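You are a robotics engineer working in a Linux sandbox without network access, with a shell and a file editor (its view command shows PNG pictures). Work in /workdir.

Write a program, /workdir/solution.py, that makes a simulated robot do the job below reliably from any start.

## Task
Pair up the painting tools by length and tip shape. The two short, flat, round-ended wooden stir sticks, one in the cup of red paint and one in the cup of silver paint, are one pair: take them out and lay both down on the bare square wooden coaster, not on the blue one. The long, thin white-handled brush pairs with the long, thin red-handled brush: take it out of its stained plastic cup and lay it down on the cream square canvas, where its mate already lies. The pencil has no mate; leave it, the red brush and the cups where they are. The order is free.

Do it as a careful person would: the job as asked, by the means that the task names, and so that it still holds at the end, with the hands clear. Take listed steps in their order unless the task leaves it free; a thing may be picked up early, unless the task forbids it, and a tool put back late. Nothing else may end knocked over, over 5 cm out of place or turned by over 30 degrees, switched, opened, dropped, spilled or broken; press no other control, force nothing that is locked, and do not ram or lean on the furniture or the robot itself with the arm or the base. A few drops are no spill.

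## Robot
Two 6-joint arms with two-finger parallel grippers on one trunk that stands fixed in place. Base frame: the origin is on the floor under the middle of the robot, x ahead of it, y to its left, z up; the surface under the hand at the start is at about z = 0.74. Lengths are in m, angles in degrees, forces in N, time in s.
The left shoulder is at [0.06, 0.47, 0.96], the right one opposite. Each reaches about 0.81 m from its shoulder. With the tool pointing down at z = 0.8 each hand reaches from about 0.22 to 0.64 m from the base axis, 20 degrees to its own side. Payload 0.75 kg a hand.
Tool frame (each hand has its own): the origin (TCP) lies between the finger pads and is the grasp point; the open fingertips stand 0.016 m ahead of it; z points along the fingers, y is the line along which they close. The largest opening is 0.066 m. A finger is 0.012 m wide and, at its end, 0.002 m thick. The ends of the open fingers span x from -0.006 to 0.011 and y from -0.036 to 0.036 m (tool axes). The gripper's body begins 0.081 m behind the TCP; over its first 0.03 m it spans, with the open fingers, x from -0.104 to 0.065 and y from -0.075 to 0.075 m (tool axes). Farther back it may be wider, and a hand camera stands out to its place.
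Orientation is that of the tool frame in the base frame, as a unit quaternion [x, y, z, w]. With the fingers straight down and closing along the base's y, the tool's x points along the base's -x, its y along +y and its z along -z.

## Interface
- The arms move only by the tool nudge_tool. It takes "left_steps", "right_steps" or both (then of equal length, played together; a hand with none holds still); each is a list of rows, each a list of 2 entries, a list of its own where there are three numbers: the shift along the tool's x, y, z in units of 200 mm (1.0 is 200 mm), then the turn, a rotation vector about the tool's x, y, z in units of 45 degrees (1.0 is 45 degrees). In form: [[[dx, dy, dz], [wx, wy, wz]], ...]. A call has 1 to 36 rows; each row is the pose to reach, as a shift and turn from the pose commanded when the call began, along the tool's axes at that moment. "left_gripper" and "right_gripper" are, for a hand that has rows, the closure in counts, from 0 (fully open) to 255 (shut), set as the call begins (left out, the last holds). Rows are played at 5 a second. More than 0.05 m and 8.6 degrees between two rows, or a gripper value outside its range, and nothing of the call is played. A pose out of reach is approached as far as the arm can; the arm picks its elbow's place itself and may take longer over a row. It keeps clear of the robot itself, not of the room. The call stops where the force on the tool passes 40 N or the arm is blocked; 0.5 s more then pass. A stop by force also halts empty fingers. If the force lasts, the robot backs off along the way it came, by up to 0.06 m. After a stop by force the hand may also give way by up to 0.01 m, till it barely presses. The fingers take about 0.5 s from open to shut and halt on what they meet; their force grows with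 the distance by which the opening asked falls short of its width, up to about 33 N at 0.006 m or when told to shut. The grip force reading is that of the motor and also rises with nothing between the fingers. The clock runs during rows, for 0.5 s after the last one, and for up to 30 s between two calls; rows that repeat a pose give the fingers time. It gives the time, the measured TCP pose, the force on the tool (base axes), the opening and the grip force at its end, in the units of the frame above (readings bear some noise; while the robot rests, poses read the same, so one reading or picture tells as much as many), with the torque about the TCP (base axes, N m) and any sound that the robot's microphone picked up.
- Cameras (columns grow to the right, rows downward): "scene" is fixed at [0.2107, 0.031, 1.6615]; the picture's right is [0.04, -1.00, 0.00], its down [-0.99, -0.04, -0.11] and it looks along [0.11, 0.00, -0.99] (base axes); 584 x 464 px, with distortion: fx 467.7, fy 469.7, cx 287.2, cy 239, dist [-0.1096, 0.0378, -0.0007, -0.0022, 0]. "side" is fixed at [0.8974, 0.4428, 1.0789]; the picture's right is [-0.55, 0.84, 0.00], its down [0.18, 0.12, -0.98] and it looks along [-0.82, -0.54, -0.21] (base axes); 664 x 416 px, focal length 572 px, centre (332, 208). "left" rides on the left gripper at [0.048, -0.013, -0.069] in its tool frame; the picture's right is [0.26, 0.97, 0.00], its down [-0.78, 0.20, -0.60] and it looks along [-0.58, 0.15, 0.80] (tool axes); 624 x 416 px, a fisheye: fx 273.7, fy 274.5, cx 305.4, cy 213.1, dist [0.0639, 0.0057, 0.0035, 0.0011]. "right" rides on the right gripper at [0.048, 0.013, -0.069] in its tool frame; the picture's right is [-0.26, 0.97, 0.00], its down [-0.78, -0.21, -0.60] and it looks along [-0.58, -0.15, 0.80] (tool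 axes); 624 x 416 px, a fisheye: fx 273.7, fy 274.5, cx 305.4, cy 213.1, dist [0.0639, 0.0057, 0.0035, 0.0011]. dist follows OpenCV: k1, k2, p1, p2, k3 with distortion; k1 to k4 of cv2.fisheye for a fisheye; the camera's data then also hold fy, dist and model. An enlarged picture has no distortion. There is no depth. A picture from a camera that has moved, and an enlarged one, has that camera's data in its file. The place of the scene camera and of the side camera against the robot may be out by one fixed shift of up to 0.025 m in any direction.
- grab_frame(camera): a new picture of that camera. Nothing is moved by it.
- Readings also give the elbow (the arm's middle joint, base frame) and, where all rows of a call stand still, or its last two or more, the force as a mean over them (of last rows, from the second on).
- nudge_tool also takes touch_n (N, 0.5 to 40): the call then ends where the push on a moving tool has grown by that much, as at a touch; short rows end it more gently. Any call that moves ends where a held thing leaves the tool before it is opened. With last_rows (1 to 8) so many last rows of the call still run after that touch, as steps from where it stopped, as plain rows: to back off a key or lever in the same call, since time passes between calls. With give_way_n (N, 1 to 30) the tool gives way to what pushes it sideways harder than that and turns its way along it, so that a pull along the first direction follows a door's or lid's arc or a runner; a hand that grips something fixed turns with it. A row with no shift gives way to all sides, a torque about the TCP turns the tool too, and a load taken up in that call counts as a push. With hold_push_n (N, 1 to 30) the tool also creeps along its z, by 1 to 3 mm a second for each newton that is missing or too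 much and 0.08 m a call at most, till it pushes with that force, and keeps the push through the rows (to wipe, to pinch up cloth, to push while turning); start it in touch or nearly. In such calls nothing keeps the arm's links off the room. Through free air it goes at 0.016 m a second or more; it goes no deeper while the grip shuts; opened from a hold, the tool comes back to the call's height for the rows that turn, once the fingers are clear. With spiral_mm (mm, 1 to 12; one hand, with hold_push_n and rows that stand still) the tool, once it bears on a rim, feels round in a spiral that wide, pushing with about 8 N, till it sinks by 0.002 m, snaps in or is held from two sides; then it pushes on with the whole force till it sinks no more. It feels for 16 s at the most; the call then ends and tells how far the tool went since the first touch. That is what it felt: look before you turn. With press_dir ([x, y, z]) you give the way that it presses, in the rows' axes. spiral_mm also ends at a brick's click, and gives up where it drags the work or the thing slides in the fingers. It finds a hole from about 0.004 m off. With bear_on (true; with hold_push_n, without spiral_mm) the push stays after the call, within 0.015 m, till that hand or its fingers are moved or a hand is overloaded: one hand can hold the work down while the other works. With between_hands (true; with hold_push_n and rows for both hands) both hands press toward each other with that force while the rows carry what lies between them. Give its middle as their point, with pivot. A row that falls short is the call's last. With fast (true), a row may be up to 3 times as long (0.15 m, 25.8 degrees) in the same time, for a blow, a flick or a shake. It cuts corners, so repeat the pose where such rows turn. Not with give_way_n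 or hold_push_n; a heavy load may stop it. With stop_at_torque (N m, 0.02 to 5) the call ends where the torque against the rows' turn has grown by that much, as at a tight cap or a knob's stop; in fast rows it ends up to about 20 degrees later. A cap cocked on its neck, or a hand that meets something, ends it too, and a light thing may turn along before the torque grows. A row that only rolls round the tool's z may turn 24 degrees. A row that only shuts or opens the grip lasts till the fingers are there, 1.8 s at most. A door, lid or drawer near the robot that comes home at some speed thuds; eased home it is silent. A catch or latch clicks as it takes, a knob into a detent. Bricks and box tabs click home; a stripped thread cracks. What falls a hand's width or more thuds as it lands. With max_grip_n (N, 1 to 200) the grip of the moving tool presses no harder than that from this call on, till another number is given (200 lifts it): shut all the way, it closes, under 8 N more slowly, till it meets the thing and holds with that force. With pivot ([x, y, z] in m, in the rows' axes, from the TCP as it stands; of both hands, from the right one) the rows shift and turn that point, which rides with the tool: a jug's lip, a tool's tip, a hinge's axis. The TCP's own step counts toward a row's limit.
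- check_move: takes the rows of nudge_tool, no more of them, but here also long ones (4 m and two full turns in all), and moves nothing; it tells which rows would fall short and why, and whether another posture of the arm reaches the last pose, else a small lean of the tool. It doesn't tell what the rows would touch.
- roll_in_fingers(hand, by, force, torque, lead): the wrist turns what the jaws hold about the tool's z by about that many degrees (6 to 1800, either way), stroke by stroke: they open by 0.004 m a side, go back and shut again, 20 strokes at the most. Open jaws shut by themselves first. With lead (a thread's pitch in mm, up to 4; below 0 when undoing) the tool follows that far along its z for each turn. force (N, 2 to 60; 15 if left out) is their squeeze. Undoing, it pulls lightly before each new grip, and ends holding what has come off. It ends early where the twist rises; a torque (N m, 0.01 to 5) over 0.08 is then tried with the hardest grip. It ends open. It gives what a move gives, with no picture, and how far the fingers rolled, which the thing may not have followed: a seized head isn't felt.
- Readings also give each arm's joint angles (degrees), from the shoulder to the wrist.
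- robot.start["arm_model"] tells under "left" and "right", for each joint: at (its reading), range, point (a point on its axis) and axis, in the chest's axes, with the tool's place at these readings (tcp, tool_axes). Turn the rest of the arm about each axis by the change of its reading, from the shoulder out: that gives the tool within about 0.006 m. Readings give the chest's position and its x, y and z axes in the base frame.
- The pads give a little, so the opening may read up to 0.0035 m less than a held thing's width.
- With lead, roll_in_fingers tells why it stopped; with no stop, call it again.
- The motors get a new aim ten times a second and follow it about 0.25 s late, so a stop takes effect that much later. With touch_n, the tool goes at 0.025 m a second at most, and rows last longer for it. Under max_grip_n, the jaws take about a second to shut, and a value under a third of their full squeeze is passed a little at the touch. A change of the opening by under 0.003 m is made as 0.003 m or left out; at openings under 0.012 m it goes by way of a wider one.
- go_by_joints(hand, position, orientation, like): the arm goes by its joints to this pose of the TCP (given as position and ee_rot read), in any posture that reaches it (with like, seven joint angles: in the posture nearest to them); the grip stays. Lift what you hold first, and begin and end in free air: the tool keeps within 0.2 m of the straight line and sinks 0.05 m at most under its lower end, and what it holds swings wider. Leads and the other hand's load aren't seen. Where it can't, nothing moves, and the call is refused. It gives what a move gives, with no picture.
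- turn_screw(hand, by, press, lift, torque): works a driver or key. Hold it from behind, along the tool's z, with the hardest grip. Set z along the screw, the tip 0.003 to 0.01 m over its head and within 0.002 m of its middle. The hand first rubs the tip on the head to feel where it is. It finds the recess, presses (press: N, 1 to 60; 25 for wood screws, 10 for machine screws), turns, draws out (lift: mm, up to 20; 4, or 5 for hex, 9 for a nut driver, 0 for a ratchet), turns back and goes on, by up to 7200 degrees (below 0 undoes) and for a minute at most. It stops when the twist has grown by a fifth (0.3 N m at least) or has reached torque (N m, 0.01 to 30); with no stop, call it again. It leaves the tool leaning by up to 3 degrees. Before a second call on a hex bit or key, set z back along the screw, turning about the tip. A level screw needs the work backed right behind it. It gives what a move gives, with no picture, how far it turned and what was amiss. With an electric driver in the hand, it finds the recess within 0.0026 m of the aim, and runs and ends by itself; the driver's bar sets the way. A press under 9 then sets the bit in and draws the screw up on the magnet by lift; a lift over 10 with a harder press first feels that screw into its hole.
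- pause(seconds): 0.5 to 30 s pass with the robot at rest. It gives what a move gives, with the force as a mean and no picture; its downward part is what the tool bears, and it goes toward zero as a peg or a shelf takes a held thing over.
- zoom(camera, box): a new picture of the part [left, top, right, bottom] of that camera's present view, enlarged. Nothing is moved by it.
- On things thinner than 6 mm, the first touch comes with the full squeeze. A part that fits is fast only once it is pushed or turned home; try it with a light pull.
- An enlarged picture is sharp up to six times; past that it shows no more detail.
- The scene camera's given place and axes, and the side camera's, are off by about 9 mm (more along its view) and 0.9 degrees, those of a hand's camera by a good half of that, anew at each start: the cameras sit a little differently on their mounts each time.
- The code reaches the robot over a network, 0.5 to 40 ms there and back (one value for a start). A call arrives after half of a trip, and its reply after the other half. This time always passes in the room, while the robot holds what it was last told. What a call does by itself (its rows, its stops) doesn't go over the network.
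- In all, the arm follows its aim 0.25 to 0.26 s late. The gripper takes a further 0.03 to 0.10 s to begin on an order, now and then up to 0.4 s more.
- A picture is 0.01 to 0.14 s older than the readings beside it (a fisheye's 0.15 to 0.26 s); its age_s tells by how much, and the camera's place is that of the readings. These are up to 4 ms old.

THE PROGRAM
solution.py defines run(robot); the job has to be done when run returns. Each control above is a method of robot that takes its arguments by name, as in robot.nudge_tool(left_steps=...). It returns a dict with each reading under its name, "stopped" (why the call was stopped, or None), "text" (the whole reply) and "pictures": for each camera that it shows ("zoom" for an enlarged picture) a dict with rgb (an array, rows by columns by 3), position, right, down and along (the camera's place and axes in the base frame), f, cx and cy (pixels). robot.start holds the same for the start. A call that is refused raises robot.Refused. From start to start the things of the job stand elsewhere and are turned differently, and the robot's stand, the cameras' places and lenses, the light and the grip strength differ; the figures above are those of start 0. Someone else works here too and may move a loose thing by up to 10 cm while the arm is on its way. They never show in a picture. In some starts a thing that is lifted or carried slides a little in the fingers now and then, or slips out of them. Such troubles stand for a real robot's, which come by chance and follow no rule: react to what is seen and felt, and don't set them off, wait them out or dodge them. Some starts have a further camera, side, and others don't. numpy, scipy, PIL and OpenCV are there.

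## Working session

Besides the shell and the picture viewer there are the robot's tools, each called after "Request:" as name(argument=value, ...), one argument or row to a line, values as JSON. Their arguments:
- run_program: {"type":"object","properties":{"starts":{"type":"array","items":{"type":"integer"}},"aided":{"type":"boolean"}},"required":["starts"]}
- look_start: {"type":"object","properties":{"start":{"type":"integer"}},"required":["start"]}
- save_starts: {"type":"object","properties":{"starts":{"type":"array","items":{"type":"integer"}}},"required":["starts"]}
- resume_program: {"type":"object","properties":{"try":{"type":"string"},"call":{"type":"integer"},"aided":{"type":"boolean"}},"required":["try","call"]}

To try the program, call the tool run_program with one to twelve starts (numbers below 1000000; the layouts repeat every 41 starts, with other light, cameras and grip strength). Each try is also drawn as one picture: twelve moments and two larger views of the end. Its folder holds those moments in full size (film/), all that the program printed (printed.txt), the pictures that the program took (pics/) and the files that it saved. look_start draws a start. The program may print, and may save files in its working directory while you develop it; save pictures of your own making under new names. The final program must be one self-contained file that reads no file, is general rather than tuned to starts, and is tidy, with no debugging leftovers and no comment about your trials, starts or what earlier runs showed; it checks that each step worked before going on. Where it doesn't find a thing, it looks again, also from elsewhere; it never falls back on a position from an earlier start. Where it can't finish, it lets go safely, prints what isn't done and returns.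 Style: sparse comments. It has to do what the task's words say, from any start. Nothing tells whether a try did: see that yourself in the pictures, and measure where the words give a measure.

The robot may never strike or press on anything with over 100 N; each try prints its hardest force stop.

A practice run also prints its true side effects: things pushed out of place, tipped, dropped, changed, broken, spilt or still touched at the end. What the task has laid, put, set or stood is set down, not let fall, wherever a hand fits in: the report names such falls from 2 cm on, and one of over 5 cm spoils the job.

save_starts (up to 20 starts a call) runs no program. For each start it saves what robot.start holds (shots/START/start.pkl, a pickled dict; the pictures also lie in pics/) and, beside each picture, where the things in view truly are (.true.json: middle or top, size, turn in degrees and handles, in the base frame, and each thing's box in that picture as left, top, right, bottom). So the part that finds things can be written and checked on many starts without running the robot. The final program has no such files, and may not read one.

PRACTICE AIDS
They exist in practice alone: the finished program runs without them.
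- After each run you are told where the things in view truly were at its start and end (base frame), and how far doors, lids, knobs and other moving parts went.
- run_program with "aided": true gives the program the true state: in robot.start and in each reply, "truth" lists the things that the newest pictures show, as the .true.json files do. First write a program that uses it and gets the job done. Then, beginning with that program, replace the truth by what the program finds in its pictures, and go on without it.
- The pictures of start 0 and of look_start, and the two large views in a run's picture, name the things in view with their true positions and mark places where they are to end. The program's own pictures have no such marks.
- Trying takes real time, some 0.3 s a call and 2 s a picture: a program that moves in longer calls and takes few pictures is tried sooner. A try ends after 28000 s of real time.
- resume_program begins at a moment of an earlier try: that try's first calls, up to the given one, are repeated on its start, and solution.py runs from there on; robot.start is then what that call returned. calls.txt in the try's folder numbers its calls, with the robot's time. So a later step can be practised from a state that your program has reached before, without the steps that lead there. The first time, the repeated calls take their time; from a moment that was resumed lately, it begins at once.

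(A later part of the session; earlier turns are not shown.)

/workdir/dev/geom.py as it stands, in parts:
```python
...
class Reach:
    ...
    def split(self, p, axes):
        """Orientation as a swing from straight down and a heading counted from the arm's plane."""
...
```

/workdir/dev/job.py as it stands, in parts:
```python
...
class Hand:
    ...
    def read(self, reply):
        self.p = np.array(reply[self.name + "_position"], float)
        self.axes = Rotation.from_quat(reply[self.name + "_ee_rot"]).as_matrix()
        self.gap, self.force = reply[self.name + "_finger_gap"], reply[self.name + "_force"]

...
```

```bash
cd /workdir; cat dev/job.py
```

```text
class Interrupted(Exception):
    pass


class Hand:
    def __init__(self, robot, name):
        start = robot.start
        self.robot, self.name, self.side = robot, name, 1 if name == "left" else -1
        self.reach = Reach(start["arm_model"][name], np.array(start["chest position"]))
        self.read(start)
        self.aim = (self.p, self.axes)
        self.hold, self.parked = None, False
        self.camera = HandCamera(robot, self)

    def read(self, reply):
        self.p = np.array(reply[self.name + "_position"], float)
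        self.axes = Rotation.from_quat(reply[self.name + "_ee_rot"]).as_matrix()
        self.gap, self.force = reply[self.name + "_finger_gap"], reply[self.name + "_force"]

    def play(self, poses, gap=None, **options):
        self.parked = False
        if gap is not None:
            options[self.name + "_gripper"] = int(round(255 * (1 - gap / OPEN)))
        poses = [self.reach.ease(*pose) for pose in poses]
        for first in range(0, len(poses), 36):
            part, (p0, axes0) = poses[first:first + 36], self.aim
            rows = [[(axes0.T @ (p - p0) / 0.2).tolist(), (turn_vector(axes0.T @ axes) / (np.pi / 4)).tolist()]
                    for p, axes in part]
            try:
                reply = self.robot.nudge_tool(**{self.name + "_steps": rows}, **options)
            except self.robot.Refused as why:
                raise Interrupted(why) from None
            self.read(reply)
            self.aim, trouble = part[-1], reply["stopped"]
            LOG('  move', self.name, len(rows), self.p, (self.p - self.aim[0]) * 1e3, np.degrees(np.linalg.norm(turn_vector(self.axes.T @ self.aim[1]))), self.gap, reply[self.name + '_force'], reply['stopped'], reply['time_s'])
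            if np.linalg.norm(self.aim[0] - self.p) > 0.045 or np.linalg.norm(turn_vector(self.axes.T @ self.aim[1])) > 0.2:
                trouble = trouble or "the arm fell short"
            if trouble and ("left the tool" in trouble or (self.hold and self.gap < 0.002)):
                self.hold, trouble = None, "it slipped out of the fingers"
            if trouble:
                self.aim = (self.p, self.axes)
                raise Interrupted(trouble)

    def route(self, waypoints, step, start=None):
        poses = [start or self.aim]
        for p, axes in waypoints:
            poses += self.reach.path(*poses[-1], p, axes, step)
        return poses[1:] + poses[-1:]

    def go(self, *waypoints, step=0.03, **options):
        self.play(self.route(waypoints, step), **options)

    def fingers(self, gap, rows=3, **options):
        self.play([self.aim] * rows, gap=gap, **options)

    def offset(self, p, axes):
        """The pose to command so that the trailing arm comes to rest at this one."""
        lag = self.aim[0] - self.p
        return p + unit(lag) * min(np.linalg.norm(lag), 0.03), axes @ self.axes.T @ self.aim[1]

    def settle(self, p, axes, within, tries=3):
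        for _ in range(tries):
            self.go(self.offset(p, axes), step=0.015)
            if np.linalg.norm(self.p - p) < within:
                break

    def centre(self, p):
        """Brings the fingers round p, closely from side to side: a stick that one finger pushes along the rim rolls."""
        for _ in range(6):
            error = self.axes.T @ (p - self.p)
            LOG('  centre', error * 1e3)
            wrong = np.abs(error) > (0.006, 0.0012, 0.005)
            if not wrong.any():
                break
            self.go((self.aim[0] + self.axes @ (error * wrong * (0.7, 1.0, 0.7)), self.aim[1]))

    def rise(self, shift, step=0.012):
        """Friction holds the arm back when it starts upward, so it is asked again for what it lacks."""
        goal = self.p + shift
        self.go((self.aim[0] + shift, self.aim[1]), step=step)
        if goal[2] - self.p[2] > 0.005:
            self.go((self.aim[0] + UP * (goal[2] - self.p[2]), self.aim[1]), step=step)

    def sink(self, p, axes, firmness=1.0):
        """Goes down past p in short steps, until the arm trails and pushes more than it does in free air."""
        target, axes = self.offset(p, axes)
        target[2] = min(target[2], p[2] - 0.004)
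        loads = []
        for height in np.arange(0.007, -0.018, -0.004):
            self.go((target + UP * height, axes), step=0.005)
            loads.append((self.p[2] - self.aim[0][2]) / 0.003 + self.force[2] / 5)
            if loads[-1] - min(loads) > firmness:
                break

    def let_go(self):
        """Takes the push off the surface, opens and lifts clear."""
        self.hold = None
        self.go((self.p + UP * 0.008, self.axes))
        self.fingers(LOOSE)
        self.rise(UP * 0.05, step=0.03)

    def back_off(self):
        try:
            if not self.hold:
                self.fingers(max(self.gap, LOOSE))
            self.rise(UP * 0.03)
        except Interrupted as why:
            print(f"{self.name} hand: {why}")

    def travel(self, p, axes, height=0.94, **options):
        p0, axes0 = self.aim
        self.go(self.reach.ease(np.r_[p0[:2], max(p0[2], height)], axes0), (np.r_[p[:2], max(p[2], height)], axes),
                (p, axes), step=0.04, **options)

    def park(self):
        """Out of the fixed camera's view of the table; low if there is something to drop."""
        for _ in range(3):
            if self.parked:
                return
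            try:
                if self.hold:
                    self.travel(*self.hold.laying(np.array([0.33, 0.5 * self.side, 0.86]), 90 - 90 * np.sign(self.hold.angle), 0.0))
                else:
                    self.travel(np.array([0.27, 0.58 * self.side, 1.05]), tool_axes(0, 0), 0.97, gap=OPEN)
                    if np.linalg.norm(self.p - self.aim[0]) > 0.015:
                        self.aim = (self.p, self.axes)
                self.parked = True
            except Interrupted as why:
                print(f"{self.name} hand: {why}")
                self.back_off()


class Job:
    def __init__(self, robot):
        self.hands = [Hand(robot, name) for name in ("right", "left")]
        self.scene = Camera(robot, "scene")
        self.layout = Layout()
        self.shifts, self.cups = [], {}
        self.tries = dict.fromkeys(TOOLS, 0)
        self.handled, self.unlaid = set(), set()

    def viewpoints(self):
        """The fixed camera, then the free hands' cameras from above the table."""
        for hand in self.hands:
            hand.park()
        yield self.scene
        yield self.scene
        for x, y in ((0.42, 0.08), (0.3, 0.22)):
            for hand in self.hands:
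                if hand.hold:
                    continue
                try:
                    hand.travel(np.array([x, y * hand.side, 0.97]), tool_axes(-15 * hand.side, -10))
                except Interrupted as why:
                    print(f"{hand.name} hand: {why}")
                hand.camera.calibrate()
                yield hand.camera
                hand.park()

    def survey(self):
        layout = Layout()
        for camera in self.viewpoints():
            held = [hand.hold.tool for hand in self.hands if hand.hold]
            wanted = [tool for tool in TOOLS if tool not in held]
            frame, close_ups = camera.frame(), {}
            KEEP('survey', None)
            cups = find_cups(frame)
            if not len(layout.busy):
                layout.busy, layout.bulky = find_clutter(frame)
            for surface in (COASTER, CANVAS):
                if surface not in layout.squares or any(t.goal is surface and t not in layout.rods for t in wanted):
                    found = find_square(camera, frame, surface)
                    if found:
                        close_ups[surface] = found
                        layout.squares[surface] = found[0]
            layout.cups += [place for value, place, _ in cups if value > 0.45 and not any(
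                square.covers(frame.view.at_height(place, square.centre[2])) for square in layout.squares.values())]
            for tool in wanted:
                rod = layout.rods.get(tool)
                if not rod and tool in self.handled and tool.goal in close_ups:
                    rod = find_laid(*close_ups[tool.goal], tool)
                rod = rod or find_standing(camera, cups, tool) or find_lying(camera, frame, tool, layout.squares.values())
                if rod:
                    layout.rods[tool] = rod
                    if rod.standing:
                        self.cups[tool] = rod.rim
            if all(tool.goal in layout.squares for tool in held) and (held or all(map(layout.knows, wanted))):
                break
        layout.cups += self.cups.values()
        self.layout = layout
        for hand in self.hands:
            hand.park()
        SURVEY(self)

    def register(self, mapped, measured):
        """Moves the map, and the fixed camera with it, toward where a hand has found a thing."""
        self.shifts.append(np.clip(self.scene.shift + (measured - mapped) * [1, 1, 0], -0.05, 0.05))
        usual = np.median(self.shifts, 0)
        by = usual + np.clip(self.shifts[-1] - usual, -0.015, 0.015) - self.scene.shift
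        self.scene.shift = self.scene.shift + by
        self.cups = {tool: rim + by for tool, rim in self.cups.items()}
        self.layout.shift(by)
        LOG('register', (measured - mapped) * 1e3, self.scene.shift * 1e3)

    def plan(self, tool, options):
        layout = self.layout
        terrain, square = Terrain(layout, tool), layout.squares[tool.goal]
        company = layout.company(tool)
        mates = [other for other in TOOLS if other is not tool and other.goal is tool.goal and not layout.done(other)]
        if not mates or len(company):
            return best_plan(terrain, options, lanes(tool, square, company, False))
        mate = mates[0]
        mate_terrain = Terrain(layout, mate)
        mate_options = grips(self.hands, mate_terrain, layout.rods[mate]) if mate in layout.rods else []

        def afterwards(spot, azimuth):
            opposite = [(0.0, 2 * square.centre - spot, azimuth + flip) for flip in (0, 180)]
            plan = best_plan(mate_terrain, mate_options, opposite)
            return min(plan.cost, 12.0) if plan else 12.0

        return best_plan(terrain, options, lanes(tool, square, company, True), afterwards)

    def sight(self, hand, rod, spread, angle):
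        edges = hand.camera.close_up(rod.extent(), 2 * spread[0])
        KEEP('sight ' + rod.tool.name, hand)
        seen, support = locate_rod(edges, rod, spread, angle)
        return seen if support > 0.5 else None

    def fetch(self, hand, hold):
        """Closes in on a tool, looking again at each stage, then grips it and lifts it clear."""
        tool = hold.tool
        mapped = self.layout.rods[tool]
        p, axes = hold.taking(mapped)
        hand.travel(p - axes[:, 2] * STAND_OFF, axes, gap=OPEN)
        hand.camera.calibrate()
        doubt = min(0.014 + 0.008 * self.tries[tool], 0.038)
        rod = self.sight(hand, mapped, [doubt, doubt, 0.008 if mapped.standing else 0.012], 4.0)
        if not rod:
            raise Interrupted("it is not where it was seen")
        self.register(*((mapped.rim, rod.rim) if rod.standing else (mapped.middle, rod.middle)))
        for back, within, doubt in ((0.043, 0.01, 0.007), (0.0 if rod.standing else 0.022, 0.007, 0.004)):
            p, axes = hold.taking(rod)
            hand.settle(p - axes[:, 2] * back, axes, within, tries=2)
            seen = self.sight(hand, rod, [doubt] * 3, 1.5)
            if not seen and back > 0.03:
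                raise Interrupted("it is not where it was seen")
            rod = seen or rod
        p = rod.at(hold.station) - axes[:, 2] * hold.depth
        if rod.standing:
            hand.centre(p)
        else:
            hand.fingers(NARROW + 0.0003 * abs(hold.skew))
            hand.sink(p, axes, 1.0 + 0.3 * self.tries[tool])
        TRUTH('open', hand, hold)
        self.handled.add(tool)
        hand.fingers(0.0, rows=7, max_grip_n=15)
        TRUTH('closed', hand, hold)
        if not 0.003 < hand.gap < 0.013:
            raise Interrupted("the fingers missed it")
        hand.hold = Hold.of(rod, hand.p, hand.axes)
        LOG('gripped', hand.gap, hand.hold.station, hand.hold.angle, hand.hold.depth)
        del self.layout.rods[tool]
        self.unlaid.add(tool)
        hand.rise(way_out(rod))

    def carry(self, plan):
        """Takes the held tool to just over its place, never higher than what is still ahead calls for."""
        hand, hold, terrain = plan.hand, plan.hand.hold, Terrain(self.layout, plan.hold.tool)
        p, axes = hold.laying(plan.spot, plan.azimuth, plan.dip)
        hover = p + UP * (HOVER + 0.0012 * plan.dip)
        poses = [(hand.p, hand.axes)] + hand.reach.path(hand.p, hand.axes, hover, axes, 0.015)
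        lowest = [q[2] + 0.02 - min(terrain.room(np.vstack([hold.rod_in(q, a).spine(), q + FINGER_ENDS @ a.T])),
                                    terrain.room(q + HAND_BODY @ a.T, tall=True)) for q, a in poses]
        heights = [max(hand.p[2] - 0.015 * k, hover[2], *lowest[max(k - 1, 0):]) for k in range(len(poses))]
        LOG('carry heights', np.round((np.array(heights) - hover[2]) * 1e3).astype(int))
        if heights[0] > hand.p[2] + 0.005:
            hand.rise(UP * (heights[0] - hand.p[2]), step=0.02)
        hand.go(*[(np.r_[q[:2], z], a) for (q, a), z in zip(poses[1:], heights[1:])], (hover, axes), step=0.025)

    def set_down(self, plan, level=np.eye(3)):
        hand = plan.hand
        p, axes = hand.hold.laying(plan.spot, plan.azimuth, plan.dip)
        axes = level.T @ axes
        hand.settle(p + UP * 0.02, axes, 0.005, tries=2)
        self.unlaid.discard(hand.hold.tool)
        hand.sink(p, axes)
        LOG('down', (hand.p - p) * 1e3, plan.spot, plan.azimuth)
        TRUTH('down', hand, hand.hold)
        hand.let_go()

    def deliver(self, hand):
        """Lays the held tool in its place. Looks the table over again if that place is not where it was."""
        tool, confirmed = hand.hold.tool, False
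        for _ in range(4):
            plan = hand.hold and tool.goal in self.layout.squares and self.plan(tool, [(0.0, hand, hand.hold)])
            if not plan:
                return
            LOG('PLAN lay', tool.name, plan.spot, plan.azimuth, plan.dip, plan.cost)
            self.carry(plan)
            mapped = self.layout.squares[tool.goal]
            square, level = (refind_coaster if tool.goal is COASTER else refind_canvas)(hand.camera, mapped)
            KEEP('hover ' + tool.name, hand)
            TRUTH('hover', hand, hand.hold)
            turned = wrap(bearing(square.axes[:, 0]) - bearing(mapped.axes[:, 0])) if square else np.inf
            LOG('refound', square and (square.centre - mapped.centre) * 1e3, turned)
            if abs(turned) < 15 and np.linalg.norm(square.centre - mapped.centre) < (0.06 if confirmed else 0.035):
                self.register(mapped.centre, square.centre)
                spot = square.place(mapped.local(plan.spot))
                return self.set_down(plan._replace(spot=spot, azimuth=plan.azimuth + turned), level)
            if confirmed:
                return self.set_down(plan)
            self.survey()
            again = self.layout.squares.get(tool.goal)
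            confirmed = again is not None and np.linalg.norm(again.centre - mapped.centre) < 0.008

    def put_aside(self, hand):
        """Lays the held tool on a clear part of the table, where both hands may reach it."""
        tool, layout = hand.hold.tool, self.layout
        taken = cKDTree(np.vstack([layout.busy] + [square.spread(1.0, 30) for square in layout.squares.values()])[:, :2])
        places = []
        for spot in lattice(np.arange(0.3, 0.6, 0.03), np.arange(-0.45, 0.46, 0.03), (TABLE,)):
            for azimuth in range(0, 360, 30):
                gap = taken.query(Rod.through(tool, spot, azimuth, 0.0).spine()[:, :2])[0].min()
                places.append((4 * np.linalg.norm(spot[:2] - [0.4, 0.0]) + 9 * ramp(gap, 0.03, 0.0), spot, azimuth))
        plan = best_plan(Terrain(layout, tool), [(0.0, hand, hand.hold)], sorted(places, key=itemgetter(0)))
        if plan:
            self.carry(plan)
            self.set_down(plan)

    def abandon(self, hand):
        """The last resort: the held tool goes straight down onto whatever is under it."""
        rod = hand.hold.rod_in(hand.p, hand.axes)
        with contextlib.suppress(Interrupted):
            hand.go(hand.hold.laying(np.r_[rod.middle[:2], TABLE], bearing(rod.axes[:, 0]), 0.0), step=0.005, touch_n=15)
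        hand.let_go()

    def move(self, hand, hold):
        self.tries[hold.tool] += 1
        for step in [partial(self.fetch, hold=hold)] + [self.deliver] * 3 + [self.put_aside] * 3 + [self.abandon]:
            try:
                step(hand)
            except Interrupted as why:
                print(f"{hold.tool.name}: {why}")
                hand.back_off()
            if not hand.hold:
                break

    def wanting(self, tool):
        """A tool that only fell into its place is laid there afresh."""
        if self.layout.done(tool):
            return tool in self.unlaid and self.tries[tool] < 3
        return self.layout.knows(tool) and self.tries[tool] < 7

    def next_grip(self):
        """If no grip suits the tool's place as well, it is taken anyhow, to be put aside and taken anew."""
        for tool in filter(self.wanting, TOOLS):
            options = grips(self.hands, Terrain(self.layout, tool), self.layout.rods[tool])
            plan = self.plan(tool, options)
            LOG('PLAN', tool.name, len(options), *((plan.hand.name, plan.hold.angle, plan.hold.station, plan.hold.skew, plan.spot, plan.azimuth, plan.dip, plan.cost) if plan else ()))
            if plan:
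                return plan.hand, plan.hold
            if options and not self.layout.done(tool):
                return options[0][1:]
        return None

    def work(self):
        while True:
            self.survey()
            grip = self.next_grip()
            if not grip:
                break
            self.move(*grip)
        for tool in TOOLS:
            if not self.layout.done(tool):
                print(f"Not done: the {tool.name} is not seen lying on the {tool.goal.name}.")


def run(robot):
    Job(robot).work()
```

```bash
cd /workdir; cat dev/dbg.py dev/drops.py dev/t_lib.py dev/t_plan.py dev/sm.py dev/lg.sh dev/v.py dev/sub.py dev/mont.py; ls runs | tail -30
```

```text
import pickle, time, os
np.set_printoptions(precision=3, suppress=True, linewidth=200)
_LOG, _KEPT, _TRUTH, _ROBOT = [], [], {}, []
_NAMES = {'white brush': 'art brush', 'silver stir stick': 'silver stir stick', 'red stir stick': 'red stir stick', 'wooden coaster': 'square coaster', 'canvas': 'stretched canvas'}


def LOG(*a):
    _LOG.append(' '.join(str(np.round(x, 4)) if isinstance(x, (float, np.floating)) else str(x) for x in a))


def KEEP(tag, hand):
    _KEPT[-1].update(tag=tag, hand=hand and hand.name, p=hand and hand.p, axes=hand and hand.axes, gap=hand and hand.gap, mount=hand and hand.camera.mount)


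def SURVEY(job):
    L = job.layout
    for k, v in list(L.squares.items()) + list(L.rods.items()):
        c = v.centre if isinstance(v, Square) else v.middle
        t = _TRUTH.get(_NAMES[k.name])
        LOG('SEEN', k.name, c, round(bearing(v.axes[:, 0])), getattr(v, 'standing', ''), isinstance(v, Rod) and L.done(k), *(('err', (c - t['centre']) * 1e3, t['yaw'], t['tilt']) if t else ()))


def TRUTH(tag, hand, hold):
    if _TRUTH and _NAMES[hold.tool.name] in _TRUTH:
        _ROBOT[0].grab_frame(camera='scene'); _KEPT.pop()
        t = _TRUTH[_NAMES[hold.tool.name]]; rod = hold.rod_in(hand.p, hand.axes)
        LOG('TRUTH', tag, t['centre'], t['yaw'], t['tilt'], t.get('foot_top_z'), 'exp', rod.middle, round(bearing(rod.axes[:, 0]) - 90), round(np.degrees(np.arccos(-rod.axes[2, 0]))), 'across', round(wrap(t['yaw'] - bearing(hand.axes[:, 1]), 180)))


class _Spy:
    def __init__(s, robot):
        s._r = robot; s.start = robot.start; s.Refused = robot.Refused; s.n = 0; s.read = robot.start
        if robot.start.get('time_s', 0) > 1 or 'arm_model' not in robot.start:
            s.start = dict(pickle.load(open('/workdir/shots/0/start.pkl', 'rb')), **robot.pause(seconds=0.5))
            s.start['pictures'] = {c: robot.grab_frame(camera=c)['pictures'][c] for c in ('scene', 'left', 'right')}
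            init = Job.__init__
            def again(self, r):
                init(self, r); self.handled = set(TOOLS)
            Job.__init__ = again
    def __getattr__(s, name):
        def call(**kw):
            r = getattr(s._r, name)(**kw); s.n += 1
            for t in r.get('truth') or []: _TRUTH[t['name']] = t
            if 'left_position' in r: s.read = r
            if r.get('stopped') or 'sound' in r.get('text', '') or 'short' in r.get('text', ''): _LOG.append('TEXT ' + ' | '.join(l for l in r['text'].split('\n') if not l.startswith(('left_', 'right_', 'chest', 'time_s')))[:600])
            for c, p in (r.get('pictures') or {}).items():
                _KEPT.append(dict(pic=p, cam=kw.get('camera'), zoom=name == 'zoom', n=s.n, tag='', truth=dict(_TRUTH), read={k: v for k, v in s.read.items() if k not in ('pictures', 'truth', 'text', 'arm_model')}))
                _LOG.append(f'  pic {len(_KEPT) - 1} call {s.n} {name} {kw}')
            return r
        return call


_run = run


def run(robot):
    try:
        _ROBOT.append(_Spy(robot))
        _run(_ROBOT[0])
    finally:
        open('log.txt', 'w').write('\n'.join(_LOG) + '\n')
        pickle.dump(_KEPT, open('log.pkl', 'wb'))


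_go, _carry, _dropped = Hand.go, Job.carry, set()


def _carry_drop(self, plan):
    tool = plan.hold.tool
    if tool in _dropped:
        return _carry(self, plan)
    _dropped.add(tool)
    rng = np.random.default_rng(int(abs(plan.hand.p[0]) * 1e4) + 1)

    def go(hand, *waypoints, step=0.03, **options):
        if len(waypoints) < 4:
            return _go(hand, *waypoints, step=step, **options)
        k = int(rng.uniform(0.1, 1.0) * len(waypoints))
        hand.play(hand.route(waypoints[:max(k, 1)], step))
        LOG('DROP', tool.name, k, len(waypoints), hand.p)
        hand.hold = None
        hand.play(hand.route(waypoints[k:k + 3], step), gap=0.02)
        raise Interrupted('test drop')
    Hand.go = go
    try:
        _carry(self, plan)
    finally:
        Hand.go = _go


Job.carry = _carry_drop
import sys,pickle,time,glob; sys.path.insert(0,'dev')
import numpy as np
np.set_printoptions(precision=3,suppress=True,linewidth=200)
VERB=[True]
def LOG(*a):
    if VERB[0]: print(*[np.round(x,3) if isinstance(x,(float,np.floating)) else x for x in a])
def KEEP(*a): pass
for f in ('geom','fit','find'): exec(compile(open(f'dev/{f}.py').read(),f'dev/{f}.py','exec'))
from mont import show
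def draw(edges,pts,im=None,col=(0,255,0)):
    im=edges.view.rgb.copy() if im is None else im
    for u,v in edges.view.project(pts):
        if abs(u)<5e3 and abs(v)<5e3: cv2.circle(im,(int(round(u)),int(round(v))),1,col,-1)
    return im
class Fake:
    doubt=1.0
    def __init__(s,pics): s.pics=pics
    def close_up(s,points,border):
        best=None
        for p in s.pics:
            v=View(p); px=v.project(points.mean(0)); d=np.linalg.norm(px-[v.w/2,v.h/2])/v.f[0]
            if best is None or d<best[0]: best=(d,v)
        s.last=Edges(best[1]); return s.last
exec(open('dev/t_lib.py').read())
import re
def SURVEY(*a): pass
def TRUTH(*a): pass
for f in ('plan','job'): exec(compile(open(f'dev/{f}.py').read(),f'dev/{f}.py','exec'))
nums=lambda l:[float(x) for x in re.findall(r'-?\d+\.?\d*(?:e-?\d+)?',l)]
class R0:
    class Refused(Exception): pass
    start=pickle.load(open('shots/0/start.pkl','rb'))
def job_at(run,nth):
    """The job as it stood after its nth survey."""
    L=pickle.load(open(f'runs/{run}/log.pkl','rb')); lines=open(f'runs/{run}/log.txt').read().split('\n')
    job=Job(R0); n=-1; shift=np.zeros(3); pic=None; seen=[]; cups={}
    for l in lines:
        if l.startswith('SEEN wooden'):
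            n+=1
            if n>nth: break
            sh,pc,seen=shift,pic,[]
        if l.startswith('register'): shift=np.array(nums(l)[3:6])/1e3
        if l.startswith('  pic') and 'grab_frame' in l and 'scene' in l: pic=int(l.split()[1])
        if l.startswith('SEEN'): seen.append(l)
    v=View(L[pc]['pic']); v.origin=v.origin+sh; frame=Edges(v); lay=job.layout
    lay.busy,lay.bulky=find_clutter(frame); lay.cups=[p for val,p,_ in find_cups(frame) if val>0.45]
    for l in seen:
        x=nums(l); c=np.array(x[:3])
        for s in (COASTER,CANVAS):
            if s.name in l: lay.squares[s]=Square(s,c,turn(UP*np.radians(x[3])))
        for t in TOOLS:
            if t.name in l:
                if l.split(']')[1].split()[1]=='True':
                    lay.rods[t]=Rod.leaning(t,c+heading(x[3])*t.middle[0],x[3]); lay.cups.append(lay.rods[t].rim)
                else: lay.rods[t]=Rod.through(t,c,x[3],0)
    job.frame=frame
    return job
def terrain_pic(T):
    g=np.dstack([(T.low-TABLE)*2500,(T.tall-TABLE)*2500,(T.low-TABLE)*2500])[60:200,90:270][::-1,::-1]
    return cv2.resize(g,None,fx=4,fy=4,interpolation=cv2.INTER_NEAREST)
def pp(p): return p and (p.hand.name,p.hold.angle,p.hold.station,p.spot.round(3),round(p.azimuth),p.dip,round(p.cost,2))
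import sys,glob,re,os
for d in sorted(glob.glob('/workdir/runs/'+sys.argv[1]+'*'),key=lambda d:(d.split('_start')[0],int(d.split('start')[-1]))):
    if not os.path.exists(d+'/log.txt'): print(d,'no log'); continue
    t=open(d+'/log.txt').read(); L=t.split('\n')
    plans=[' '.join(l.split()[1:2]+[x for x in l.split() if x in('left','right')])+' '+l.split()[-1][:4] for l in L if l.startswith('PLAN') and not l.startswith('PLAN lay')]
    nums=lambda l:[float(x) for x in re.findall(r'-?\d+\.?\d*(?:e-?\d+)?',l)]
    dn=[round(nums(l)[2]) for l in L if l.startswith('down')]
    gr=['%.0f/%.0f'%(nums(l)[1]*1e3,nums(l)[3]*1e3) for l in L if l.startswith('gripped')]
    rf=[('-' if 'None' in l else '%.0f'%(nums(l)[0]**2+nums(l)[1]**2)**.5) for l in L if l.startswith('refound')]
    print(d.split('/')[-1],plans,'grip',*gr,'refound',*rf,'down',*dn,'surv',t.count('SEEN wooden'),'frames',t.count("grab_frame {'camera': 'scene'}"),'lying',t.count('lying?'),'|',open(d+'/printed.txt').read().strip().replace('\n',' | ')[:400],*[l[:200] for l in L if l.startswith('TEXT') and 'sound' in l])
#!/bin/bash
# lg.sh run [extra exclusion]
grep -vE "^  (guess|square|cups|pic|  ends${2:+|$2})" /workdir/runs/$1/log.txt | sed -E 's/ +/ /g' | cut -c1-${W:-170}
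import sys,pickle; sys.path.insert(0,'dev')
from mont import show
L=pickle.load(open(sys.argv[1]+'/log.pkl','rb'))
cols=int(sys.argv[2]); sc=float(sys.argv[3]); idx=[int(a) for a in sys.argv[4:]]
show([L[i]['pic']['rgb'] for i in idx],cols,scale=sc,labels=[f"{i} {L[i].get('tag','')}" for i in idx])
def sub(f,a,b):
    f='/workdir/dev/'+f+'.py'; s=open(f).read(); assert s.count(a)==1,(f,a,s.count(a)); open(f,'w').write(s.replace(a,b))
def between(f,a,b,new):
    f='/workdir/dev/'+f+'.py'; s=open(f).read(); assert s.count(a)==1,(f,a,s.count(a)); i=s.index(a); j=s.index(b,i); open(f,'w').write(s[:i]+new+s[j:])
import cv2, numpy as np, sys
def mont(files, cols, out, scale=1.0, crop=None, labels=None):
    ims=[]
    for i,f in enumerate(files):
        im=cv2.imread(f) if isinstance(f,str) else f
        if crop: im=im[crop[1]:crop[3],crop[0]:crop[2]]
        im=cv2.resize(im,None,fx=scale,fy=scale,interpolation=cv2.INTER_CUBIC if scale>1 else cv2.INTER_AREA)
        if labels: cv2.putText(im,str(labels[i]),(3,16),0,0.55,(0,255,255),2)
        ims.append(im)
    h=max(i.shape[0] for i in ims); w=max(i.shape[1] for i in ims)
    rows=(len(ims)+cols-1)//cols
    M=np.zeros((rows*h,cols*w,3),np.uint8)
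    for i,im in enumerate(ims):
        r,c=divmod(i,cols); M[r*h:r*h+im.shape[0],c*w:c*w+im.shape[1]]=im
    cv2.imwrite(out,M)
def show(ims, cols, out='dev/m1.png', scale=1.0, labels=None):
    mont([np.ascontiguousarray(np.clip(i,0,255).astype(np.uint8)[...,::-1]) if i.ndim==3 else cv2.cvtColor(np.clip(i,0,255).astype(np.uint8),cv2.COLOR_GRAY2BGR) for i in ims],cols,out,scale,None,labels)
006_start4
006_start5
006_start6
007_start7
008_start7
008_start8
008_start9
009_start10
009_start11
009_start12
009_start13
009_start14
009_start15
010_start16
010_start17
010_start18
010_start19
010_start20
010_start21
010_start22
010_start23
010_start24
010_start25
011_start21
012_start21
013_start21
014_start13
014_start16
014_start20
014_start21
```

View /workdir/start0/pics/000_scene.png

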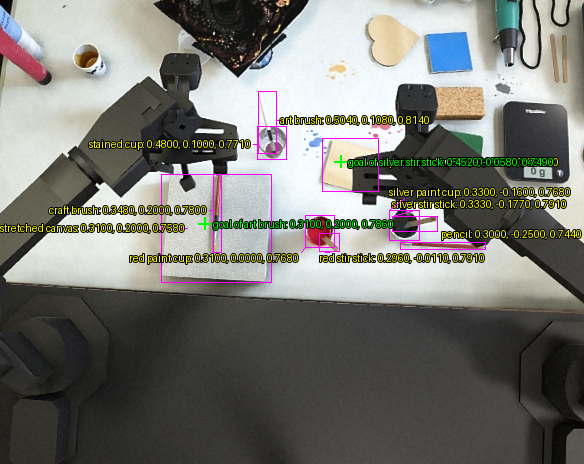

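```bash
cd /workdir; for r in 21 16 13 20; do echo == $r; python3 - <<E
import pickle
L=pickle.load(open('runs/014_start$r/log.pkl','rb'))
print([i for i,k in enumerate(L) if k['tag']=='survey' and k['cam']=='scene'])
print([i for i,k in enumerate(L) if k['tag']=='survey' and k['cam']!='scene'])
E
done; du -sh runs; df -h /workdir | tail -1; python3 -c "
import json
for t in json.load(open('/workdir/shots/0/pics/000_scene.true.json'))['things']: print({k:v for k,v in t.items() if k!='box'})"
```

```text
== 21
[0, 10, 19]
[]
== 16
[0, 10, 19]
[]
== 13
[0, 11, 20, 29, 41, 47, 55, 67, 84, 93, 100, 113, 128, 141, 158, 172, 188, 201, 218, 232, 248, 261, 277, 296, 321, 340]
[77, 151, 182, 211, 242, 271, 314, 352]
== 20
[0, 10, 18, 27, 33, 41, 49, 54, 61, 68]
[]
2.5G	runs
/dev/vda        252G  4.0G   78G   5% /
{'name': 'red stir stick', 'centre': [0.296, -0.011, 0.791], 'size': [0.01, 0.002, 0.114], 'yaw': -45.0, 'tilt': 36, 'foot_top_z': [0.744, 0.838]}
{'name': 'square coaster', 'centre': [0.452, -0.058, 0.743], 'size': [0.095, 0.095, 0.006], 'yaw': -103.0, 'tilt': 0, 'foot_top_z': [0.74, 0.746]}
{'name': 'silver stir stick', 'centre': [0.333, -0.177, 0.791], 'size': [0.01, 0.002, 0.114], 'yaw': 11.0, 'tilt': 36, 'foot_top_z': [0.744, 0.838]}
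{'name': 'art brush', 'centre': [0.504, 0.108, 0.814], 'size': [0.008, 0.008, 0.16], 'yaw': 110.0, 'tilt': 30, 'foot_top_z': [0.743, 0.885]}
{'name': 'stretched canvas', 'centre': [0.31, 0.2, 0.758], 'size': [0.2, 0.2, 0.036], 'yaw': -90.0, 'tilt': 0, 'foot_top_z': [0.74, 0.776]}
{'name': 'craft brush', 'centre': [0.348, 0.2, 0.78], 'size': [0.008, 0.008, 0.175], 'yaw': -90.0, 'tilt': 90, 'foot_top_z': [0.774, 0.785]}
{'name': 'silver paint cup', 'centre': [0.33, -0.16, 0.768], 'size': [0.054, 0.054, 0.056], 'yaw': -90.0, 'tilt': 0, 'foot_top_z': [0.74, 0.796]}
{'name': 'gold paint flip lid', 'centre': [0.532, 0.296, 0.836], 'handles': [[0.541, 0.284, 0.837]], 'moves': 'turns', 'axis': [-0.82, -0.57, 0.0], 'pivot': [0.524, 0.308, 0.832], 'now': -0.0, 'shut_open': [0.0, 150.0]}
{'name': 'gold paint cap', 'centre': [0.532, 0.296, 0.824], 'size': [0.027, 0.027, 0.016], 'yaw': -1.0, 'tilt': 0, 'foot_top_z': [0.816, 0.831]}
{'name': 'red paint cup', 'centre': [0.31, 0.0, 0.768], 'size': [0.056, 0.052, 0.056], 'yaw': -30.0, 'tilt': 0, 'foot_top_z': [0.74, 0.796]}
{'name': 'stained cup', 'centre': [0.48, 0.1, 0.771], 'size': [0.052, 0.052, 0.061], 'yaw': -90.0, 'tilt': 0, 'foot_top_z': [0.74, 0.801]}
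{'name': 'gold paint bottle', 'centre': [0.532, 0.296, 0.784], 'size': [0.033, 0.033, 0.088], 'yaw': -1.0, 'tilt': 0, 'foot_top_z': [0.74, 0.828]}
{'name': 'pearl paint flip lid', 'centre': [0.557, 0.352, 0.836], 'handles': [[0.548, 0.341, 0.837]], 'moves': 'turns', 'axis': [-0.77, 0.64, 0.0], 'pivot': [0.566, 0.363, 0.832], 'now': -0.0, 'shut_open': [0.0, 150.0]}
{'name': 'pearl paint cap', 'centre': [0.557, 0.352, 0.824], 'size': [0.027, 0.027, 0.016], 'yaw': -5.0, 'tilt': 0, 'foot_top_z': [0.816, 0.831]}
{'name': 'pencil', 'centre': [0.3, -0.25, 0.744], 'size': [0.172, 0.008, 0.008], 'yaw': -90.0, 'tilt': 0, 'foot_top_z': [0.74, 0.748]}
{'name': 'pearl paint bottle', 'centre': [0.557, 0.352, 0.784], 'size': [0.033, 0.033, 0.088], 'yaw': -5.0, 'tilt': 0, 'foot_top_z': [0.74, 0.828]}
```

```bash
cd /workdir; cat > dev/stat.py <<'E'
import glob,re,sys,numpy as np
nums=lambda l:[float(x) for x in re.findall(r'-?\d+\.?\d*(?:e-?\d+)?',l)]
rows={}
for d in sorted(glob.glob('runs/00[89]*')+glob.glob('runs/010*')):
    L=open(d+'/log.txt').read().split('\n'); cam=None
    for i,l in enumerate(L):
        if l.startswith('  pic'): cam='scene' if "'scene'" in l else 'hand'
        if l.startswith('  rod'):
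            name=l.split()[1]; tail=nums(l.split(']')[-1]); st=len(tail)==3
            e=nums(L[i+1]) if not st else []
            rows.setdefault((cam,name,'stand' if st else 'lie'),[]).append(tail+e)
for k,v in sorted(rows.items()):
    v=np.array(v); print(k,len(v)); 
    for c in v.T: print('    ',np.round(np.sort(c)[:9],2),np.round(np.median(c),2))
E
python3 dev/stat.py
```

```text
('hand', 'red', 'lie') 9
     [0.9  0.92 0.92 0.92 0.96 0.97 0.97 0.98 0.98] 0.96
     [0.05 0.51 0.54 0.58 0.64 0.71 0.72 0.77 0.85] 0.64
     [0.84 0.94 0.96 0.97 0.97 0.98 0.98 0.98 0.99] 0.97
     [0.95 0.98 0.98 0.98 0.99 0.99 0.99 0.99 0.99] 0.99
('hand', 'red', 'stand') 57
     [0.81 0.83 0.84 0.84 0.84 0.86 0.86 0.87 0.88] 0.94
     [0.39 0.4  0.4  0.4  0.42 0.43 0.44 0.44 0.44] 0.61
     [0.71 0.72 0.72 0.75 0.75 0.76 0.77 0.78 0.82] 0.98
('hand', 'silver', 'stand') 57
     [0.9  0.92 0.93 0.93 0.93 0.93 0.93 0.94 0.94] 0.96
     [0.78 0.79 0.79 0.8  0.8  0.8  0.8  0.8  0.81] 0.88
     [0.82 0.82 0.83 0.83 0.83 0.83 0.83 0.83 0.83] 0.92
('hand', 'white', 'stand') 57
     [0.72 0.74 0.75 0.82 0.84 0.84 0.85 0.85 0.86] 0.91
     [0.63 0.66 0.67 0.68 0.68 0.68 0.69 0.69 0.69] 0.75
     [0.74 0.79 0.84 0.87 0.88 0.88 0.88 0.88 0.88] 1.0
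('scene', 'red', 'lie') 25
     [0.31 0.54 0.86 0.86 0.88 0.89 0.89 0.9  0.9 ] 0.92
     [0.   0.   0.59 0.68 0.7  0.89 0.9  0.92 0.93] 0.95
     [0.17 0.7  0.78 0.81 0.82 0.82 0.82 0.84 0.84] 0.94
     [0.   0.75 0.84 0.94 0.95 0.96 0.97 0.97 0.97] 0.98
('scene', 'red', 'stand') 62
     [0.26 0.36 0.79 0.89 0.89 0.89 0.9  0.9  0.9 ] 0.95
     [0.22 0.5  0.7  0.74 0.74 0.74 0.75 0.75 0.75] 0.83
     [0.   0.17 0.31 1.   1.   1.   1.   1.   1.  ] 1.0
('scene', 'silver', 'lie') 42
     [0.85 0.85 0.85 0.86 0.86 0.86 0.86 0.86 0.87] 0.91
     [0.74 0.75 0.78 0.79 0.79 0.8  0.8  0.81 0.81] 0.83
     [0.75 0.76 0.77 0.78 0.79 0.79 0.79 0.82 0.84] 0.93
     [0.76 0.77 0.78 0.78 0.8  0.81 0.81 0.83 0.84] 0.93
('scene', 'silver', 'stand') 40
     [0.95 0.96 0.96 0.96 0.96 0.96 0.97 0.97 0.97] 0.98
     [0.77 0.77 0.78 0.87 0.87 0.87 0.87 0.88 0.88] 0.9
     [0.83 0.83 0.85 0.87 0.88 0.89 0.89 0.9  0.9 ] 0.92
('scene', 'white', 'lie') 75
     [0.49 0.6  0.62 0.65 0.66 0.67 0.68 0.68 0.69] 0.86
     [0.   0.   0.01 0.02 0.02 0.03 0.03 0.03 0.14] 0.9
     [0.23 0.3  0.46 0.51 0.52 0.56 0.58 0.61 0.64] 0.89
     [0.22 0.32 0.44 0.5  0.52 0.59 0.59 0.64 0.67] 0.94
('scene', 'white', 'stand') 25
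     [0.18 0.19 0.31 0.33 0.39 0.64 0.91 0.93 0.93] 0.94
     [0.13 0.76 0.76 0.76 0.76 0.77 0.78 0.78 0.78] 0.8
     [0.   0.   0.11 0.67 0.72 0.83 0.88 0.88 0.94] 1.0
```

```bash
cd /workdir; python3 dev/v.py runs/014_start21 3 0.75 10 11 12 13 14 19; W=150 bash dev/lg.sh 014_start21 "move|centre" | sed -n '/DROP/,$p' | head -40
```

```text
DROP white brush 3 29 [0.553 0.217 0.897]
 laid? white brush 0.9657 [0.34 0.295 0.78 ]
 rod white brush [ 3.959 -0.466 -0.299] [ 0.006 -0.103 -3.957 0. ] 0.6743 like 0.75
 rod silver stir stick [ -1.184 -3.195 -15.221] [-0.673 -0.415 98.803 -1.145] 0.9936 0.9435 like 0.9167
 rod red stir stick [ -0.721 -0.436 -18.202] [ 0.304 0.279 37.58 -0.425] 0.949 0.9264 like 1.0
SEEN wooden coaster [ 0.529 -0.037 0.746] 40 False err [-8.156 -8.724 3. ] -140.0 0
SEEN canvas [0.352 0.295 0.776] 0 False err [-7.532 -5.474 18. ] -90.0 0
SEEN white brush [0.344 0.294 0.78 ] 1 False True err [-220.573 23.059 35.701] -75.0 90
SEEN silver stir stick [ 0.373 -0.084 0.791] 98 True False err [-10.07 -6.95 0. ] 11.0 36
SEEN red stir stick [0.338 0.084 0.791] 38 True False err [-8.171 -5.184 0. ] -45.0 36
PLAN white brush 50 left 90 0.056 0 [0.352 0.255 0.776] -1.2555 0.0 0.3431
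 rod white brush [40.991 -2.486 0.693] [ 0.012 -0.67 -2.462 0. ] 0.7973 like 0.0
register [40.991 -2.486 0.693] [ 23.184 -17.583 0. ]
 rod white brush [ 5.762 3.664 -3.807] [ 0.025 0.466 -0.956 0. ] 0.7929 like 0.0
 rod white brush [ 4.19 0.883 -0.713] [0.031 0.75 0.066 0. ] 0.7603 like 0.0
TRUTH open [0.565, 0.271, 0.744] -75.0 90 [0.738, 0.75] exp [0.396 0.294 0.777] -92 90 across 17
TRUTH closed [0.565, 0.271, 0.744] -75.0 90 [0.738, 0.75] exp [0.398 0.294 0.777] -92 91 across 17
gripped 0.0062 0.0592 88.7505 0.0128
PLAN lay white brush [0.387 0.252 0.776] -1.2555 0.0 0.3431
carry heights [0 0 0 0 0]
 marks [-0.04 -0.03 0.004] 0.4523 0.7982
TRUTH hover [0.565, 0.271, 0.744] -75.0 90 [0.738, 0.75] exp [0.386 0.254 0.818] -91 90 across 16
refound [-40. -30. 0.] 0.0
 rod silver stir stick [ -0.7 -3.206 -15.278] [-0.697 -0.427 98.816 -1.26 ] 0.9934 0.9431 like 0.9167
 rod red stir stick [ -0.283 -0.493 -18.54 ] [ 0.32 0.279 37.552 -0.087] 0.9484 0.9128 like 1.0
SEEN wooden coaster [ 0.564 -0.039 0.746] 40 False err [ 27.352 -11.208 3. ] -140.0 0
SEEN canvas [0.388 0.296 0.776] 0 False err [28.159 -7.482 18. ] -90.0 0
SEEN silver stir stick [ 0.408 -0.086 0.791] 98 True False err [25.416 -9.447 0. ] 11.0 36
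SEEN red stir stick [0.373 0.081 0.791] 38 True False err [27.308 -7.691 0. ] -45.0 36
PLAN lay white brush [0.388 0.296 0.776] 4.8613 0.0 0.0
carry heights [54 39 24 9 0 0 0 0 0 0 0 0 0 0 0 0]
```

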